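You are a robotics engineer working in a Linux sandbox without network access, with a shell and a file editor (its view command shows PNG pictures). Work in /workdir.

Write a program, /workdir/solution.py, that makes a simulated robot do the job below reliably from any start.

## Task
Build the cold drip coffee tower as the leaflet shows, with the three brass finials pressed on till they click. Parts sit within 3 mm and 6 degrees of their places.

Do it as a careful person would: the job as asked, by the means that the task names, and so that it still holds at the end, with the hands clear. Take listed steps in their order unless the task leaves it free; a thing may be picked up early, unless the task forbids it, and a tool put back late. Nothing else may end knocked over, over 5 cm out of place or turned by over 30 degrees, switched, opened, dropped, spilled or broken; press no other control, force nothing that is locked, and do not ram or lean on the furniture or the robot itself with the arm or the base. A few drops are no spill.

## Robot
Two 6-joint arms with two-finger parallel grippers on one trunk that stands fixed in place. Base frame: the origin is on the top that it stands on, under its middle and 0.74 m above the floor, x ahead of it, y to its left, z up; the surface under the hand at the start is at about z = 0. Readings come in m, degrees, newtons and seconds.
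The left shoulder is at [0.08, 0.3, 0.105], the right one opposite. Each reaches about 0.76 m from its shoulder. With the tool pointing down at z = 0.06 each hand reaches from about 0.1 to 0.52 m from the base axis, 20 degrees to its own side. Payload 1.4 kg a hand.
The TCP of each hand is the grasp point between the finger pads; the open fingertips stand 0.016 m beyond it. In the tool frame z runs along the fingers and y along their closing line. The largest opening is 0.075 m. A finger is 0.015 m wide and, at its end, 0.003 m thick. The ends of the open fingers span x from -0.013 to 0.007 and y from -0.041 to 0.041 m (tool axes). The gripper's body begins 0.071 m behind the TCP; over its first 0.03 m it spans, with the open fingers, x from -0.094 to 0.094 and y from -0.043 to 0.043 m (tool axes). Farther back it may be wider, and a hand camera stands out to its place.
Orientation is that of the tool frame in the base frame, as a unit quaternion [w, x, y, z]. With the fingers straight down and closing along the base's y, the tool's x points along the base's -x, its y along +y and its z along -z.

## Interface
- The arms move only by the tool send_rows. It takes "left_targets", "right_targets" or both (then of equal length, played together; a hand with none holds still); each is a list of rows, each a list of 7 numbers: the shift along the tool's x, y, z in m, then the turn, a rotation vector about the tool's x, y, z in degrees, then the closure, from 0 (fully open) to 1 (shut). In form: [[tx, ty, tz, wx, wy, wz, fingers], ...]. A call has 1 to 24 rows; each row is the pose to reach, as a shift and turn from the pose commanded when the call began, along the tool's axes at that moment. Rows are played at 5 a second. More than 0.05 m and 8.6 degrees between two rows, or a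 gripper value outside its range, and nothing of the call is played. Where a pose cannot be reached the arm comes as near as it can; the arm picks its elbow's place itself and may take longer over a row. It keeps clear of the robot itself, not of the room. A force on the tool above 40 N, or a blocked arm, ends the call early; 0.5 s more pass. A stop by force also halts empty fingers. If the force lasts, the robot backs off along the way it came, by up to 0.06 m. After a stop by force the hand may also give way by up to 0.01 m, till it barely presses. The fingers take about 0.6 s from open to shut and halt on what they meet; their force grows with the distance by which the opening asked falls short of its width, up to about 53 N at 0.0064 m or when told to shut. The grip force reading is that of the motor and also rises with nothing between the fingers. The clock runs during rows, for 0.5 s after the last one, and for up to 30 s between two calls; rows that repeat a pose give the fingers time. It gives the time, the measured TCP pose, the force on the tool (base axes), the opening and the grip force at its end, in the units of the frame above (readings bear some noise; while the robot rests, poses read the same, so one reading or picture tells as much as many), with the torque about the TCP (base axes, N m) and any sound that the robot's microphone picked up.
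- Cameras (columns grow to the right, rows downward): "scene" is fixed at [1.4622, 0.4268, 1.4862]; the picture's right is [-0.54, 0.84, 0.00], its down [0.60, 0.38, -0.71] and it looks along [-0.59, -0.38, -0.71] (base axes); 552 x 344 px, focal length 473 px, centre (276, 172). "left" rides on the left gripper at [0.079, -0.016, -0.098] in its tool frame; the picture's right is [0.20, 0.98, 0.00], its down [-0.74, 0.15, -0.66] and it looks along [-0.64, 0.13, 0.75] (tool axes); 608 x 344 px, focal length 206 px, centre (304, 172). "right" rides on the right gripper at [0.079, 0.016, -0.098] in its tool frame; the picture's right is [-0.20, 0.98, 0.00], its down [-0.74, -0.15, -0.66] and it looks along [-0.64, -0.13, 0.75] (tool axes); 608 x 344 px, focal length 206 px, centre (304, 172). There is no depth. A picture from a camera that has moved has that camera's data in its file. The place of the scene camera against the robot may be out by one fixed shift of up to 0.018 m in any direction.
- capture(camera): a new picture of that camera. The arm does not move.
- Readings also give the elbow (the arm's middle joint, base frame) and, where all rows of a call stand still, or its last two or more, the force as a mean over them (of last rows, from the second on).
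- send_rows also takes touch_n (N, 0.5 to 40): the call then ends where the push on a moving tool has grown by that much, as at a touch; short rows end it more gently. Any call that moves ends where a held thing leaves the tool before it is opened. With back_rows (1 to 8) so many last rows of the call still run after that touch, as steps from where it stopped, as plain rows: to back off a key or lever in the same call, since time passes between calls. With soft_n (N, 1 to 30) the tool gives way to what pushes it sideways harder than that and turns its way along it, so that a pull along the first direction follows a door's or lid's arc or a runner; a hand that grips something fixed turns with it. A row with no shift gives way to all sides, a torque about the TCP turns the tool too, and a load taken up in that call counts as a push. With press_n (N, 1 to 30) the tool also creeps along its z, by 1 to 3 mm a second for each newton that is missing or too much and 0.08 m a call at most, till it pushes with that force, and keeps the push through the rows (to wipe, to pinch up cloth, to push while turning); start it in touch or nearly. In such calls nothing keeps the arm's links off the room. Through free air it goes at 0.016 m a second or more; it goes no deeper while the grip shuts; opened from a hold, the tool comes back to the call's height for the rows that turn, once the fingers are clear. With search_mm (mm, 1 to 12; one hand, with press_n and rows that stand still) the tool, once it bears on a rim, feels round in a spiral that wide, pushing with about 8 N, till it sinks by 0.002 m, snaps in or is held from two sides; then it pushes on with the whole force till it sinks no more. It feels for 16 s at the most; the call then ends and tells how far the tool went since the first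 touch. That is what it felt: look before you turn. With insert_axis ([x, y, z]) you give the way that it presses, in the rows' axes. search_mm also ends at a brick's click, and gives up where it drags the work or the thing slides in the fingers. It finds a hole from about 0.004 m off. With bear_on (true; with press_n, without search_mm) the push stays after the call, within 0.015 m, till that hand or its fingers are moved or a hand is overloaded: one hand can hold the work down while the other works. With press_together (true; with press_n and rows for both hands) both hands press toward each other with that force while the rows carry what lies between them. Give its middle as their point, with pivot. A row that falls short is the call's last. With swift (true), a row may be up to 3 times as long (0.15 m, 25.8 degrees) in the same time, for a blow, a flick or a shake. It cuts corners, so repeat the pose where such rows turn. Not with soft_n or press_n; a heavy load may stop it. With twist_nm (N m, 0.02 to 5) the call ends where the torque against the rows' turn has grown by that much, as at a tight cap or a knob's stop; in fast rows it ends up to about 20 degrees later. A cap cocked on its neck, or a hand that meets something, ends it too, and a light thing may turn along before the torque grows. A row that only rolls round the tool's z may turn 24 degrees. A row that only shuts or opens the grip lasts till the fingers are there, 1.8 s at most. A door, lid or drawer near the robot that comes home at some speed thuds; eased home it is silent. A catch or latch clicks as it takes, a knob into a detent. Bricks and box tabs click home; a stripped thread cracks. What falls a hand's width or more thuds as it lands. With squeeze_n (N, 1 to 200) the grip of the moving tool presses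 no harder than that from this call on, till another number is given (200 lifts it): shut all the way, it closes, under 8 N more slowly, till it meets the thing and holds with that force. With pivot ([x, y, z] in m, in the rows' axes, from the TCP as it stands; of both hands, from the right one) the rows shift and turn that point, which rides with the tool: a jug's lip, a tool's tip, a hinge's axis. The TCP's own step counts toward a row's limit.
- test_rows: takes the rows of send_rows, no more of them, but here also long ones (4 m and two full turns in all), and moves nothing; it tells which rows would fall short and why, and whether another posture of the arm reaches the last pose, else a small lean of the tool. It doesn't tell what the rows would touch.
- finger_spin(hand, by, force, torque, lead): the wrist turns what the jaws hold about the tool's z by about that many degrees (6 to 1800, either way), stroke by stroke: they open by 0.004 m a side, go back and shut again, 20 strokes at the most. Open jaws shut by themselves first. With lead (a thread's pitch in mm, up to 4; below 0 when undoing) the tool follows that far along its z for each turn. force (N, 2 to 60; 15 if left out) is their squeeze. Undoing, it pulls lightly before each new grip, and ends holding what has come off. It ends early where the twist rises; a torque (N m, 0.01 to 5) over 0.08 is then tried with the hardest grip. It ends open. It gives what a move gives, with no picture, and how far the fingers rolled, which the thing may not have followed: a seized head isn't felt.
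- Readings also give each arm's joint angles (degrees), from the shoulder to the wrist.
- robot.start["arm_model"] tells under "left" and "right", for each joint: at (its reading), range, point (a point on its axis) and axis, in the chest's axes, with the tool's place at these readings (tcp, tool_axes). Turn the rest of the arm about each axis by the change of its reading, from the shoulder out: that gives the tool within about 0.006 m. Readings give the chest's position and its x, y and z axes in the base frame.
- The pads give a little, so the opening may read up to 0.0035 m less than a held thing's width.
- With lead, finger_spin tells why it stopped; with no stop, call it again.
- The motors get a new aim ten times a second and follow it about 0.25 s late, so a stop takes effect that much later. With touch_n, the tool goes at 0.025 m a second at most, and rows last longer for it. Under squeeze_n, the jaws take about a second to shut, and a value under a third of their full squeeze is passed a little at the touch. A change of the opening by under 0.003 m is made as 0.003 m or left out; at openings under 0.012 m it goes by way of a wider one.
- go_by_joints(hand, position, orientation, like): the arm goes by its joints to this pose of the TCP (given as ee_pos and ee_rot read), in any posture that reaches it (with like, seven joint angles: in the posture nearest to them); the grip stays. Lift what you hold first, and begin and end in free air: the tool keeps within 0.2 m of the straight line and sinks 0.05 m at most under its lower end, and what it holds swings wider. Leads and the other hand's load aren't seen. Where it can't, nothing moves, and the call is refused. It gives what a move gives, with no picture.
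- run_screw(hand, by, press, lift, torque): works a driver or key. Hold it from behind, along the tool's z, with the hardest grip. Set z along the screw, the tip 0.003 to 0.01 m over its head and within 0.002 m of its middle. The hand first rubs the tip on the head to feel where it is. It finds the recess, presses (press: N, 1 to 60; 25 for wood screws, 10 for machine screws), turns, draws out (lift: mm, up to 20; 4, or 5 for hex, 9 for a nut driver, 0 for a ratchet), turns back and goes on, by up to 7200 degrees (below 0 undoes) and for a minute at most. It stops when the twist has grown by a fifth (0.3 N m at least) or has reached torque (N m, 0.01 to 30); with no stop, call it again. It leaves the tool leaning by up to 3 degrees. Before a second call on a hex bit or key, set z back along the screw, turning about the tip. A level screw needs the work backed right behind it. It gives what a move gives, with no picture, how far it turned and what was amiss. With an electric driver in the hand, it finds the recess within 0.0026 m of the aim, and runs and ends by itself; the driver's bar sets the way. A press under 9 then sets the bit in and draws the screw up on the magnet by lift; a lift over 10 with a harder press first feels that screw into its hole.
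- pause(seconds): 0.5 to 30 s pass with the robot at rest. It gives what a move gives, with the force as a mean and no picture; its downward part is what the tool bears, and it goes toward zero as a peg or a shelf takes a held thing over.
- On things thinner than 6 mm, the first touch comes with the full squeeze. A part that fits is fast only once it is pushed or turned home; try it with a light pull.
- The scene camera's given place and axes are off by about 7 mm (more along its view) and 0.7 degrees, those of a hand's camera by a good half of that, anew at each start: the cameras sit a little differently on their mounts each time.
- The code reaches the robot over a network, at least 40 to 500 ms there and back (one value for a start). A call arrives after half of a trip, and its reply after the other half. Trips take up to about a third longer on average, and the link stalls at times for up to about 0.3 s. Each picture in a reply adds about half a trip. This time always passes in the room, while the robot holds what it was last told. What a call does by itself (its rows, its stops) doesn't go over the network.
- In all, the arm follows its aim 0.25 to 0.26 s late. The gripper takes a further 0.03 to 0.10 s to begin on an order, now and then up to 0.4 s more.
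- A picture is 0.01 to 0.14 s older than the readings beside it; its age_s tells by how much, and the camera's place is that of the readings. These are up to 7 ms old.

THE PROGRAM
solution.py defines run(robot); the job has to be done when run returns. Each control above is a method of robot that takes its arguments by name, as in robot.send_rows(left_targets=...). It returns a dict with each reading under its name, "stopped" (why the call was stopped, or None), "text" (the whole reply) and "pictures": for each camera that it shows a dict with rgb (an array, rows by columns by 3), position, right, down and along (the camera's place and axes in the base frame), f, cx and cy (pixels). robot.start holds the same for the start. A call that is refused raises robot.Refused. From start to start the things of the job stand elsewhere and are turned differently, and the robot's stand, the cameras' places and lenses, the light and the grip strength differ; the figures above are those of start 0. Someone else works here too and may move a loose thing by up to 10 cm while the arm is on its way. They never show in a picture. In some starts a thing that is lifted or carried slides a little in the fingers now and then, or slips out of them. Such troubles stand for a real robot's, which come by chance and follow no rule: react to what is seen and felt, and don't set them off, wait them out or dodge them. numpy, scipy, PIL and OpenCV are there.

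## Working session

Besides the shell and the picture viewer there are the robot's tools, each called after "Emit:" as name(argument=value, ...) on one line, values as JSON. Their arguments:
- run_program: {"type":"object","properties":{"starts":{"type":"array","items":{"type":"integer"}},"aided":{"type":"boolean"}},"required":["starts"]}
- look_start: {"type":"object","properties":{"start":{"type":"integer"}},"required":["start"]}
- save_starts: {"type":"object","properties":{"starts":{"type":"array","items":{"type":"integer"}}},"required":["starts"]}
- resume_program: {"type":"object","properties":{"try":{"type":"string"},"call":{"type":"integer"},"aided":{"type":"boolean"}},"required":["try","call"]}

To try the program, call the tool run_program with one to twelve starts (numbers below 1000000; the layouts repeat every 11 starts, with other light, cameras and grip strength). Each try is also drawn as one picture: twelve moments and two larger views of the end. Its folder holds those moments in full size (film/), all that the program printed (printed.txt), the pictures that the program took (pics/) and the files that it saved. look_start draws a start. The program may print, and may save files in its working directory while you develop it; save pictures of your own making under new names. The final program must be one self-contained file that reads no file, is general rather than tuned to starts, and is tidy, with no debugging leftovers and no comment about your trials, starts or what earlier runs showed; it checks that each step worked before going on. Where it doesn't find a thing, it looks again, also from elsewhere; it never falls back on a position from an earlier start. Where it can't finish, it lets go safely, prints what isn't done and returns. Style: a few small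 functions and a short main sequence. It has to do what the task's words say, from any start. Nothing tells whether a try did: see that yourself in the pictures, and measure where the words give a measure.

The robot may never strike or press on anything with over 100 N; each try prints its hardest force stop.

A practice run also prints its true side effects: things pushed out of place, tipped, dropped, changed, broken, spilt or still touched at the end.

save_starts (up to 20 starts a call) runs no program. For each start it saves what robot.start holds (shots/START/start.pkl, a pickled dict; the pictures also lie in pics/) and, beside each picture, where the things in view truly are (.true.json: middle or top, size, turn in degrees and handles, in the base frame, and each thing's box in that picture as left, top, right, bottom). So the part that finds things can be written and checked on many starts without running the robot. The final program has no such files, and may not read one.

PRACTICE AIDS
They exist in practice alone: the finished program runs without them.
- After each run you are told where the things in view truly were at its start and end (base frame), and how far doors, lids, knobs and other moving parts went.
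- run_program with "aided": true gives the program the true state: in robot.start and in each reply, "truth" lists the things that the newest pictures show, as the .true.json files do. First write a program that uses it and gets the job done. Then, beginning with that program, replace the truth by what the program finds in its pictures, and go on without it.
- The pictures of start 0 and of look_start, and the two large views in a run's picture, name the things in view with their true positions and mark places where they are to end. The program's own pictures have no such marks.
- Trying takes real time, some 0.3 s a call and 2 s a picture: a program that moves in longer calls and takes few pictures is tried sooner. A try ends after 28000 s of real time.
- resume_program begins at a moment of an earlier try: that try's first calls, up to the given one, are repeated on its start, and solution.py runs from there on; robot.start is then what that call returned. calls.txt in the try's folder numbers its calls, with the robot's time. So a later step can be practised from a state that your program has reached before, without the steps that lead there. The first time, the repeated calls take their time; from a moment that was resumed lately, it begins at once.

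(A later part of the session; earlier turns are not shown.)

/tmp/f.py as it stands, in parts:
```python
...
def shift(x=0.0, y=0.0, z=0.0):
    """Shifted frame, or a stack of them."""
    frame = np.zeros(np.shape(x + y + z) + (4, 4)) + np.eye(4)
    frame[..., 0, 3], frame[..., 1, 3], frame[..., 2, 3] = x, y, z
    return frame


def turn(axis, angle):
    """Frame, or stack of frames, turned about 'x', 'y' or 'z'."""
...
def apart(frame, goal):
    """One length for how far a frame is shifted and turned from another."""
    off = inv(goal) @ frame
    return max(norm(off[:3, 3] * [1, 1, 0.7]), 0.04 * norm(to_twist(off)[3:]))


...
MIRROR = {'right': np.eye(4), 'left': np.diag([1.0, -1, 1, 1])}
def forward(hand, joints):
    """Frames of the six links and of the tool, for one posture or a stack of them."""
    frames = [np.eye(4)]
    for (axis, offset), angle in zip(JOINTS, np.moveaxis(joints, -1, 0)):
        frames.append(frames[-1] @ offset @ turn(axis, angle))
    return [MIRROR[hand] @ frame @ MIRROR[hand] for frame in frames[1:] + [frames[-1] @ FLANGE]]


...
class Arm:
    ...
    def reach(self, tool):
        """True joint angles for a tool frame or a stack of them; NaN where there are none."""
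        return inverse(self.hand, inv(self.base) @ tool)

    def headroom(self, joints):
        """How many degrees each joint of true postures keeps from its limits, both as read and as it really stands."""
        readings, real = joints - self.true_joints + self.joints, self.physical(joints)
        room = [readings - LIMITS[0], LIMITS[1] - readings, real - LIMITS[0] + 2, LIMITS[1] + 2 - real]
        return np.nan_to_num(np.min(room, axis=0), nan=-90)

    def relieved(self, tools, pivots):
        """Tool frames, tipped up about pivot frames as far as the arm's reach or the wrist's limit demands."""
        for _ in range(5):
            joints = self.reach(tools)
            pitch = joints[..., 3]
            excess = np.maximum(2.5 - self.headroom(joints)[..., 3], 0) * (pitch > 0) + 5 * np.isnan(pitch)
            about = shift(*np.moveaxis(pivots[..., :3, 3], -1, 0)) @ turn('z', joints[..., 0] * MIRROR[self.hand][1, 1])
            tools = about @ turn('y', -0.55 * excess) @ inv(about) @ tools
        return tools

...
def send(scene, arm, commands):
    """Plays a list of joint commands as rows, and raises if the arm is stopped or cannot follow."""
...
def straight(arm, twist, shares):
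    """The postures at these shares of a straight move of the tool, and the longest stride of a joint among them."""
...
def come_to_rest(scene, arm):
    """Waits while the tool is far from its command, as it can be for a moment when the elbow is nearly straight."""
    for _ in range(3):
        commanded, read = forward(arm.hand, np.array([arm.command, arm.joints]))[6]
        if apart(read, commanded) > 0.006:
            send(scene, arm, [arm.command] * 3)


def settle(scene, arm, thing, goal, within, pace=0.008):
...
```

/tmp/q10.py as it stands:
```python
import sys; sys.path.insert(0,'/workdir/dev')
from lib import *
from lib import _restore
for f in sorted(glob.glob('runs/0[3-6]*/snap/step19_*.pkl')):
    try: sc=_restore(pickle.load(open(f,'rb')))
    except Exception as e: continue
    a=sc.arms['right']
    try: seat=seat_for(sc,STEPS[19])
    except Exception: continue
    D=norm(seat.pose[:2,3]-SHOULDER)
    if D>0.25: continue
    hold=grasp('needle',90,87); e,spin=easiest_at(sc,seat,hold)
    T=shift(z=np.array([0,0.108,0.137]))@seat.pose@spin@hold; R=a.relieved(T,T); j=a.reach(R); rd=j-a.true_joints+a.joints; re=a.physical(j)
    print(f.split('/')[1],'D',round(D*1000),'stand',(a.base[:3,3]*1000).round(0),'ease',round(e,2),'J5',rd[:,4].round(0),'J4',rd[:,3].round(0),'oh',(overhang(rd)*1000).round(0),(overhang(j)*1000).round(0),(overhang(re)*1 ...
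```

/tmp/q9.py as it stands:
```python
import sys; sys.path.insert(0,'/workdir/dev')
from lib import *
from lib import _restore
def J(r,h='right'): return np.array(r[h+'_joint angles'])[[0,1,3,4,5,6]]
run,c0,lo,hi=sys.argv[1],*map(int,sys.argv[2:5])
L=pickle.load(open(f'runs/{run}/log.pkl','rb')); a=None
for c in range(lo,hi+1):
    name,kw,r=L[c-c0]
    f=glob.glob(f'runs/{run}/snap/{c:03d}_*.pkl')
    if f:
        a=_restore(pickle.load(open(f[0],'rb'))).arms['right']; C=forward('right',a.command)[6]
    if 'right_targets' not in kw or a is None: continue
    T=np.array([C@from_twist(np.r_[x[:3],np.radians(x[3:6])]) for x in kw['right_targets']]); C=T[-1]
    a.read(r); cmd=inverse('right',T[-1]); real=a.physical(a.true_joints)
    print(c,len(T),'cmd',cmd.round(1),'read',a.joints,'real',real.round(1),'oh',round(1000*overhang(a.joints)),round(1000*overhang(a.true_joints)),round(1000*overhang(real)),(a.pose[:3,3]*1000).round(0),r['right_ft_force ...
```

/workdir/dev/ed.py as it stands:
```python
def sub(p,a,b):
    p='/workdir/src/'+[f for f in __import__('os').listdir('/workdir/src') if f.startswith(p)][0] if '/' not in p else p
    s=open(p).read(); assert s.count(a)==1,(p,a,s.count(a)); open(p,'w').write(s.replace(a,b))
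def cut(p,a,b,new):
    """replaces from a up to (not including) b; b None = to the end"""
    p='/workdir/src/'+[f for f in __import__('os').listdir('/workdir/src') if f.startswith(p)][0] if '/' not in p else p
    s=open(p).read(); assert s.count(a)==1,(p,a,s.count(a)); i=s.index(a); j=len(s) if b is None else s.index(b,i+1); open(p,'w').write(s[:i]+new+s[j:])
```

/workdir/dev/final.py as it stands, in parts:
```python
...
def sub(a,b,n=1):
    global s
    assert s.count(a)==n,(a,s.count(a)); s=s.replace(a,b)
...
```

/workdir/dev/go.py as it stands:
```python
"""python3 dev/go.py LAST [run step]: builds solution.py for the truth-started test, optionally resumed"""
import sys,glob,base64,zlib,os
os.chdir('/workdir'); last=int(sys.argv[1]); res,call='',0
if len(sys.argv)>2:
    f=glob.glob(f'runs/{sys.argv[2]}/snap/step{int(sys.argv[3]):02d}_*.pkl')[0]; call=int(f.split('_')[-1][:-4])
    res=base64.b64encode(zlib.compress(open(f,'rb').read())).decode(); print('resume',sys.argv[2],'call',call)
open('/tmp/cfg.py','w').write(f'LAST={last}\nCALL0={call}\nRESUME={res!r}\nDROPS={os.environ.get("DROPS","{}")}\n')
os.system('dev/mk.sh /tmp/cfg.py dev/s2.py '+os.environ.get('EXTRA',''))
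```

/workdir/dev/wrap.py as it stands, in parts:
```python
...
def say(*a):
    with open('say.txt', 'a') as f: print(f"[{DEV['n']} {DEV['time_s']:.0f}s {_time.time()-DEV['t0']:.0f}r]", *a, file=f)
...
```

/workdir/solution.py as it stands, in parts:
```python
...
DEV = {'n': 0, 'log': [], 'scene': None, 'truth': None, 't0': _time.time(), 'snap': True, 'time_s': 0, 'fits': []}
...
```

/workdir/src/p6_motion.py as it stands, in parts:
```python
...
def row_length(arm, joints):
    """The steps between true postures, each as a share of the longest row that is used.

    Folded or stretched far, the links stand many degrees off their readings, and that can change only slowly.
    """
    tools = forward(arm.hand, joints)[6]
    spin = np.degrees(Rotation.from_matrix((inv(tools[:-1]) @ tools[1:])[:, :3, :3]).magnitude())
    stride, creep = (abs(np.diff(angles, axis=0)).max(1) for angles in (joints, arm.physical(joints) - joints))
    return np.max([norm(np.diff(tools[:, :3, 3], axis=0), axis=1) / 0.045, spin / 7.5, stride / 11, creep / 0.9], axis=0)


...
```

```bash
cd /workdir; cat > /tmp/e.py <<'E'
exec(open('/workdir/dev/ed.py').read())
sub('p3','''        """Tool frames, tipped up about pivot frames as far as the arm's reach or the wrist's limit demands."""
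        for _ in range(5):
            joints = self.reach(tools)
            pitch = joints[..., 3]
            excess = np.maximum(2.5 - self.headroom(joints)[..., 3], 0) * (pitch > 0) + 5 * np.isnan(pitch)
            about = shift(*np.moveaxis(pivots[..., :3, 3], -1, 0)) @ turn('z', joints[..., 0] * MIRROR[self.hand][1, 1])
            tools = about @ turn('y', -0.55 * excess) @ inv(about) @ tools
''','''        """Tool frames, tipped up and swung about pivot frames as far as the reach or the wrist's limits demand."""
        side = MIRROR[self.hand][1, 1]
        for _ in range(5):
            joints = self.reach(tools)
            room, pitch = self.headroom(joints), joints[..., 3]
            tip = np.maximum(2.5 - room[..., 3], 0) * (pitch > 0) + 5 * np.isnan(pitch)
            swing = np.nan_to_num(np.maximum(6.5 - room[..., 4], 0) * np.sign(joints[..., 4] - 90))
            about = shift(*np.moveaxis(pivots[..., :3, 3], -1, 0)) @ turn('z', side * joints[..., 0])
            tools = about @ turn('z', 0.3 * side * swing) @ turn('y', -0.55 * tip) @ inv(about) @ tools
''')
sub('p6','''    """Waits while the tool is far from its command, as it can be for a moment when the elbow is nearly straight."""
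    for _ in range(3):
        commanded, read = forward(arm.hand, np.array([arm.command, arm.joints]))[6]
        if apart(read, commanded) > 0.006:
            say('resting', round(1000 * apart(read, commanded), 1), (arm.command - arm.joints).round(1))
            send(scene, arm, [arm.command] * 3)
''','''    """Waits while the tool is far from its command and still moves, as it may when the elbow is nearly straight."""
    for _ in range(3):
        before = arm.pose
        if apart(*forward(arm.hand, np.array([arm.command, arm.joints]))[6]) > 0.006:
            send(scene, arm, [arm.command] * 3)
            say('resting', round(1000 * apart(before, arm.pose), 1), (arm.command - arm.joints).round(1))
        if apart(before, arm.pose) < 0.001:
            break
''')
sub('p6','''    return np.max([norm(np.diff(tools[:, :3, 3], axis=0), axis=1) / 0.045, spin / 7.5, stride / 11, creep / 0.9], axis=0)
''','''    length = norm(np.diff(tools[:, :3, 3], axis=0), axis=1)
    return np.max([length / 0.045, spin / 7.5, stride / 11, creep / 0.9], axis=0)
''')
E
python3 /tmp/e.py; OMP_NUM_THREADS=1 python3 /tmp/q10.py | awk '$3<231' | grep -v "^05\|^03[789]"; python3 dev/final.py /tmp/f.py; EXTRA=/tmp/ex20.py python3 dev/go.py 20 060_start111 17
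```

```text
035_start56 D 216 stand [36.  1. -1.] ease 0.2 J5 [162. 162. 162.] J4 [45. 64. 73.] oh [39. 42. 43.] [37. 40. 41.] [51. 51. 51.] relief [4.2 3.9 3.8]
036_start78 D 222 stand [40. -1. -1.] ease 0.14 J5 [18. 18. 18.] J4 [45. 64. 73.] oh [34. 36. 35.] [32. 34. 33.] [69. 71. 71.] relief [5.6 4.6 4.3]
045_start89 D 230 stand [34.  3. -1.] ease 0.48 J5 [18. 18. 18.] J4 [40. 61. 70.] oh [61. 63. 63.] [61. 63. 63.] [90. 92. 93.] relief [2.1 1.2 0.9]
049_start100 D 220 stand [40. -3. -1.] ease 0.24 J5 [162. 162. 162.] J4 [46. 66. 75.] oh [40. 42. 42.] [41. 44. 44.] [56. 56. 56.] relief [4.1 3.9 3.8]
060_start106 D 230 stand [12.  4. -3.] ease 0.64 J5 [42. 42. 42.] J4 [36. 55. 62.] oh [69. 71. 71.] [73. 76. 76.] [73. 73. 73.] relief [0. 0. 0.]
060_start108 D 226 stand [ 4. -5. -1.] ease 0.62 J5 [40. 40. 40.] J4 [36. 55. 62.] oh [72. 73. 73.] [73. 74. 74.] [76. 76. 76.] relief [0. 0. 0.]
060_start122 D 221 stand [36.  4. -0.] ease 0.26 J5 [162. 162. 162.] J4 [42. 62. 71.] oh [42. 43. 44.] [42. 44. 44.] [59. 59. 59.] relief [2.5 2.5 2.5]
060_start133 D 220 stand [37.  4.  0.] ease 0.2 J5 [18. 18. 18.] J4 [44. 64. 73.] oh [39. 41. 42.] [37. 39. 39.] [68. 70. 71.] relief [4.4 3.4 3.2]
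067_start111 D 213 stand [31.  4. -0.] ease 0.22 J5 [18. 18. 18.] J4 [45. 64. 73.] oh [39. 41. 42.] [39. 42. 42.] [62. 65. 66.] relief [5.1 3.9 3.6]
unused top set()
unused attrs set() set()
2023 lines; over 130: [] over 120: 0
resume 060_start111 call 669
```

Emit:
resume_program(try="060_start111", call=660)

```text
start 111: the program ran to its end; ended at 1427 s after 185 calls; force stops 0; side effects: none; picture: runs/068_start111/film.png
truly, at the start (base frame, m): tower base middle [0.219, -0.272, 0.012], turned 81.0 degrees; drip dish middle [0.428, -0.171, 0.008], turned 99.0 degrees; small carafe middle [0.303, -0.104, 0.044], turned 74.0 degrees; white funnel middle [0.204, -0.096, 0.012], turned 115.0 degrees; pale post middle [0.241, -0.617, 0.091], turned 99.0 degrees; dark post middle [0.249, -0.667, 0.091], turned 99.0 degrees; pale post middle [0.191, -0.625, 0.091], turned 99.0 degrees; dark post middle [0.199, -0.675, 0.091], turned 99.0 degrees; pale post middle [0.142, -0.633, 0.091], turned 99.0 degrees; dark post middle [0.15, -0.683, 0.091], turned 99.0 degrees; tower shelf middle [0.403, -0.516, 0.006], turned 101.0 degrees; tower shelf middle [0.165, -0.475, 0.006], turned 93.0 degrees; coffee cylinder middle [0.436, 0.003, 0.048], turned 103.0 degrees; red spreader middle [0.189, 0.018, 0.01], turned 89.0 degrees; water globe middle [0.397, 0.11, 0.049], turned 104.0 degrees; globe lid middle [0.193, 0.134, 0.009], turned 58.0 degrees
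truly, at the end (base frame, m): tower base middle [0.254, -0.252, 0.012], turned 62.0 degrees; drip dish middle [0.27, -0.26, 0.027], turned 100.0 degrees; small carafe middle [0.268, -0.259, 0.066], turned 47.0 degrees; white funnel middle [0.269, -0.259, 0.114], turned 70.0 degrees; pale post middle [0.272, -0.328, 0.093], turned 107.0 degrees; dark post middle [0.272, -0.327, 0.23], turned -113.0 degrees; pale post middle [0.327, -0.224, 0.093], turned 106.0 degrees; dark post middle [0.327, -0.224, 0.23], turned -116.0 degrees; pale post middle [0.209, -0.228, 0.093], turned -174.0 degrees; dark post middle [0.209, -0.227, 0.23], turned -87.0 degrees; tower shelf middle [0.27, -0.276, 0.282], turned -178.0 degrees; tower shelf middle [0.254, -0.252, 0.155], turned 62.0 degrees; coffee cylinder middle [0.269, -0.261, 0.189], turned 81.0 degrees; steel filter middle [0.27, -0.262, 0.196], turned 54.0 degrees; red spreader middle [0.269, -0.261, 0.239], turned 32.0 degrees; water globe middle [0.269, -0.26, 0.321], turned 76.0 degrees
undone []
cpu 37 real 242
```

```bash
cd /workdir; sed -n '/STEP lid/,$p' runs/068_start111/say.txt | cut -c1-200; n=$(grep -A12 "STEP needle" runs/068_start111/say.txt | grep hover | sed 's/\[\([0-9]*\) .*/\1/'); e=$(tail -1 runs/068_start111/say.txt | sed 's/\[\([0-9]*\) .*/\1/'); OMP_NUM_THREADS=1 python3 /tmp/q9.py 068_start111 669 $((n-1)) $e | cut -c1-190
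```

```text
[713 1220s 69r] STEP lid
[715 1228s 72r] choose lid [50.      1.1897  0.7624] [0.1965 0.1313 0.    ] 0
[719 1236s 75r] pick [0.77 0.77] [ 3.6 -1.7 27.9 -4.4 -7.4 -6.4]
[721 1238s 76r] pick [0.86 0.86] [-0.8 -0.7 11.1  3.4  1.   4.7]
[725 1243s 78r] closed 0.0547 [-0.5 -0.4 -0.8 -2.8 -2.5 -0.9]
[727 1244s 80r] lifted 0.0547 0.7 [ 0.3 -0.2  0.  -5.   7.2  3. ]
[732 1259s 92r] hover [0.8  0.65 0.74 0.84] [-2.3  2.6 30.2] 5.6 sd [0.4 0.4 0.2] lag [-0.6 -0.1 -0.1 -0.5 -0.9 -0.8]
[737 1265s 97r] slide? [0.66 0.65 0.64 0.72 0.13 0.33 0.16 0.21] -1.8
[737 1265s 97r] near [0.64 0.8  0.57 0.65] [1.4 0.9 9.9] 4.2 sd [0.3 0.2 0.2] lag [-0.9  0.1 -0.5 -0.3 -0.9 -0.3]
[742 1270s 102r] near [0.7  0.77 0.58 0.69] [-0.5 -0.3 10.1] 4.3 sd [0.3 0.2 0.2] lag [-0.8  0.3 -0.8 -0.1 -0.9 -0.5]
[745 1273s 106r] down [0.68 0.8  0.56 0.72] [-0.5 -1.4  7.2] 4.2 sd [0.3 0.2 0.1] lag [-0.   1.1 -0.3  1.2  0.3 -0.2]
[754 1289s 119r] slide? [0.62 0.61 0.61 0.64 0.21 0.21 0.21 0.23] 1.3
[754 1289s 120r] near [0.63 0.72 0.75 0.68] [-1.1  2.6 10.2] 4.7 sd [0.4 0.2 0.2] lag [-0.1  0.3 -1.  -0.  -0.1 -0.2]
[759 1294s 124r] near [0.6  0.79 0.71 0.67] [ 0.1  2.  10.3] 5.0 sd [0.4 0.2 0.2] lag [ 0.   0.  -0.2 -0.5  0.3  0.1]
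[764 1298s 128r] near [0.68 0.81 0.63 0.63] [-1.1  0.3 10. ] 5.1 sd [0.3 0.2 0.1] lag [-0.7  0.3 -0.5 -0.2 -0.6 -0.2]
[767 1301s 132r] down [0.7  0.82 0.71 0.64] [-0.6  0.8  7.6] 4.7 sd [0.4 0.2 0.2] lag [-0.4  1.1 -0.1  1.2 -0.  -0.3]
[775 1309s 141r] near [0.68 0.72 0.67 0.66] [ 1.1  0.4 10.2] 4.0 sd [0.4 0.2 0.2] lag [ 0.   0.4 -0.7 -0.1  0.1 -0. ]
[778 1312s 145r] down [0.59 0.79 0.69 0.88] [0.7 0.4 0. ] 1.5 sd [0.4 0.2 0.2] lag [-1.1  0.5 -1.   0.4 -1.1 -0.4]
[782 1317s 149r] after [0.76 1.   0.62 0.9 ] [-0.1 -0.7  0.3] 1.1 sd [0.3 0.2 0.2] lag [-0.   0.5 -1.   0.5 -0.2  0.2]
[782 1317s 149r] STEP needle
[783 1324s 151r] choose needle [87.      1.1848  0.2115] [ 0.1037 -0.6868  0.0035] 2
[787 1333s 155r] pick [ nan 0.76] [-0.2  2.1 39.9 15.4  3.2  3.2]
[789 1335s 156r] pick [nan 0.8] [ 1.4  1.5 13.7 -0.7  5.9 -5.7]
[791 1338s 157r] closed 0.0189 [-1.2 -0.9 -1.2 -2.6 -1.2  2.9]
[794 1343s 160r] rise 28.5 1.0 [0.3, -0.7, -2.0]
[796 1345s 162r] lifted 0.0189 0.87 [-0.4  0.1 -0.6 -0.   0.3 -0.7]
[802 1362s 174r] hover [ nan 0.68 0.81 0.65] [ -2.8   0.6 129.3] 2.3 sd [1.  2.7 0.8] lag [ 0.3  0.5 -1.  -0.8  0.2  0.3]
[807 1368s 177r] slide? [0.59 0.58 0.56 0.59 0.48 0.49 0.27 0.21] 1.0
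[807 1368s 177r] near [ nan 0.57 0.73 0.7 ] [  0.7   0.5 110.9] 0.9 sd [0.8 2.3 0.6] lag [ 0.3  1.1 -2.3  1.4 -0.  -0.5]
[810 1372s 181r] near2 [ nan 0.66 0.76 0.82] [  2.4  -1.8 109.1] 1.4 sd [0.8 1.7 0.5] lag [ 0.8  0.1 -0.1 -1.7  0.8  1. ]
[815 1377s 185r] slide? [0.65 0.56 0.58 0.65 0.23 0.57 0.08 0.17] 0.0
[815 1377s 186r] near [ nan 0.65 0.77 0.66] [ -0.4   0.2 107.5] 0.7 sd [0.8 1.9 0.5] lag [ 0.6  0.5 -0.8 -0.4  0.6 -0.4]
[818 1382s 190r] near2 [ nan 0.76 0.88 0.48] [  0.9   0.8 109. ] 1.0 sd [0.3 1.6 0.4] lag [ 0.6  0.5 -0.8  0.1  0.6 -0.5]
[822 1386s 193r] slide? [0.62 0.6  0.64 0.62 0.21 0.53 0.11 0.17] -0.1
[822 1386s 193r] near [ nan 0.74 0.9  0.6 ] [  1.   -0.3 107.7] 0.4 sd [0.3 1.8 0.4] lag [ 1.7 -0.2  0.3 -2.1  2.   1.5]
[825 1390s 197r] near2 [ nan 0.68 0.83 0.94] [ -1.   -1.3 107.5] 0.5 sd [0.6 1.2 0.3] lag [ 1.6 -0.2  0.3 -2.1  2.   1.4]
[828 1394s 203r] down [ nan 0.57 0.8  0.8 ] [-0.7  1.  93.6] 0.6 sd [0.6 1.2 0.4] lag [ 0.7 -0.1  0.4 -1.6  0.7  1. ]
[831 1398s 213r] down [0.72 0.7  0.94 0.86] [-1.6  0.8 63.7] 1.1 sd [0.3 0.2 0.2] lag [ 2.  -0.2  0.  -2.   1.9  1.4]
[834 1402s 223r] down [0.91 0.66 0.84 0.75] [-0.1 -0.  32.3] 0.1 sd [0.2 0.2 0.2] lag [ 1.8  0.   0.  -1.4  1.7  0.8]
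[837 1407s 232r] down [0.74 0.57 0.84 0.78] [ 0.1 -0.1  1.3] 0.3 sd [0.3 0.3 0.3] lag [ 0.3 -0.1  0.5 -1.1  0.1  0.3]
[841 1412s 238r] after [0.8  0.52 0.81 0.96] [ 0.2 -0.3  0.3] 0.3 sd [0.3 0.2 0.3] lag [ 0.   0.1  0.2 -0.8  0.1  0.6]
803 3 cmd [-42.5 -21.7  49.3  76.   18.8 -22.4] read [-42.8 -21.6  49.7  77.3  18.7 -23.5] real [-32.4 -25.3  61.4  67.2  28.6 -12. ] oh 57 51 75 [ 263. -261.  498.] [1.3, 0.8, -1.5] 
804 1 cmd [-42.6 -22.   49.6  75.2  18.4 -21.4] read [-43.8 -22.3  50.7  76.3  17.  -22.5] real [-32.9 -26.2  62.7  65.5  27.5 -10.4] oh 55 50 74 [ 261. -259.  499.] [-1.5, -0.8, -0.5] 
805 1 cmd [-42.  -21.4  48.9  75.7  19.3 -21.8] read [-42.3 -22.5  51.2  74.3  19.3 -21.3] real [-32.1 -25.7  62.1  65.6  29.2 -10.8] oh 56 51 75 [ 264. -261.  500.] [0.9, 1.3, -4.4] 
811 6 cmd [-41.9 -25.4  55.4  68.6  20.  -16.7] read [-43.  -25.3  55.5  70.   18.6 -17.8] real [-31.9 -28.6  66.3  62.   29.7  -8.1] oh 51 45 69 [ 261. -258.  497.] [-0.4, -1.5, -1.2] 
812 1 cmd [-41.7 -25.3  54.8  69.4  20.6 -17.1] read [-42.6 -25.3  55.3  70.4  19.5 -17.7] real [-31.6 -28.5  66.   62.6  30.6  -8.2] oh 51 44 68 [ 260. -259.  496.] [0.1, -0.9, -1.9] 
813 1 cmd [-42.1 -25.2  54.8  69.6  20.5 -17.6] read [-42.7 -25.7  55.6  70.   19.9 -17.2] real [-31.3 -28.9  66.2  62.5  31.3  -7.8] oh 49 42 66 [ 260. -259.  496.] [-2.3, -1.2, 1.2] 
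819 1 cmd [-43.8 -25.8  55.8  69.6  19.1 -16.9] read [-44.7 -25.7  55.7  72.1  17.9 -18.2] real [-33.1 -29.6  67.4  63.   29.8  -8.1] oh 48 42 65 [ 257. -260.  492.] [-1.2, -1.7, 1.7] 
820 1 cmd [-43.7 -26.   56.1  68.3  19.5 -16.3] read [-45.4 -25.8  55.8  70.4  17.5 -17.8] real [-33.7 -29.5  67.3  61.8  29.6  -8.1] oh 48 42 65 [ 259. -262.  495.] [1.1, 0.4, -1.6] 
826 6 cmd [-43.4 -30.7  65.5  62.7  20.5 -15. ] read [-44.1 -30.6  65.1  64.3  19.8 -16. ] real [-31.3 -33.3  74.8  57.3  32.9  -7.6] oh 48 41 65 [ 262. -263.  480.] [-0.7, -0.8, 0.0] 
829 11 cmd [-46.1 -38.5  79.8  56.5  19.  -14.9] read [-48.1 -38.3  79.8  58.5  17.1 -16.3] real [-32.1 -40.7  88.8  50.1  33.2  -5.9] oh 47 39 63 [ 260. -264.  446.] [0.5, 1.1, 0.8] 
832 11 cmd [-45.  -44.5  90.7  52.5  20.6 -16.7] read [-46.8 -44.5  90.7  53.9  18.9 -17.5] real [-29.8 -46.3  98.7  46.   35.9  -7.3] oh 43 35 60 [ 259. -262.  415.] [-0.5, 0.3, 0.0] 
835 12 cmd [-45.8 -50.6 101.8  48.   20.  -17.3] read [-46.1 -50.5 101.3  49.1  19.9 -17.6] real [-28.4 -51.6 108.3  41.5  37.4  -6.9] oh 41 33 58 [ 259. -261.  385.] [-1.5, -1.3, 0.5] 
838 2 cmd [-45.8 -50.6 101.8  48.   20.  -17.3] read [-46.  -50.8 101.8  47.7  19.7 -16.9] real [-28.4 -51.7 108.5  40.6  37.2  -6.7] oh 41 33 58 [ 259. -260.  387.] [-0.2, 0.3, -1.6] 
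839 6 cmd [-44.6 -44.   90.   52.8  21.2 -16.3] read [-44.6 -44.1  89.8  53.6  21.1 -16.9] real [-28.5 -45.5  97.1  46.8  37.   -7. ] oh 43 34 60 [ 259. -261.  420.] [-0.8, -0.3, 1.0] 
```

```bash
cd /workdir; cp -r src /tmp/src_bak15; python3 dev/final.py; grep -c "say(\|DEV" solution.py
```

```text
unused top set()
unused attrs set() set()
2023 lines; over 130: [] over 120: 0
0
```

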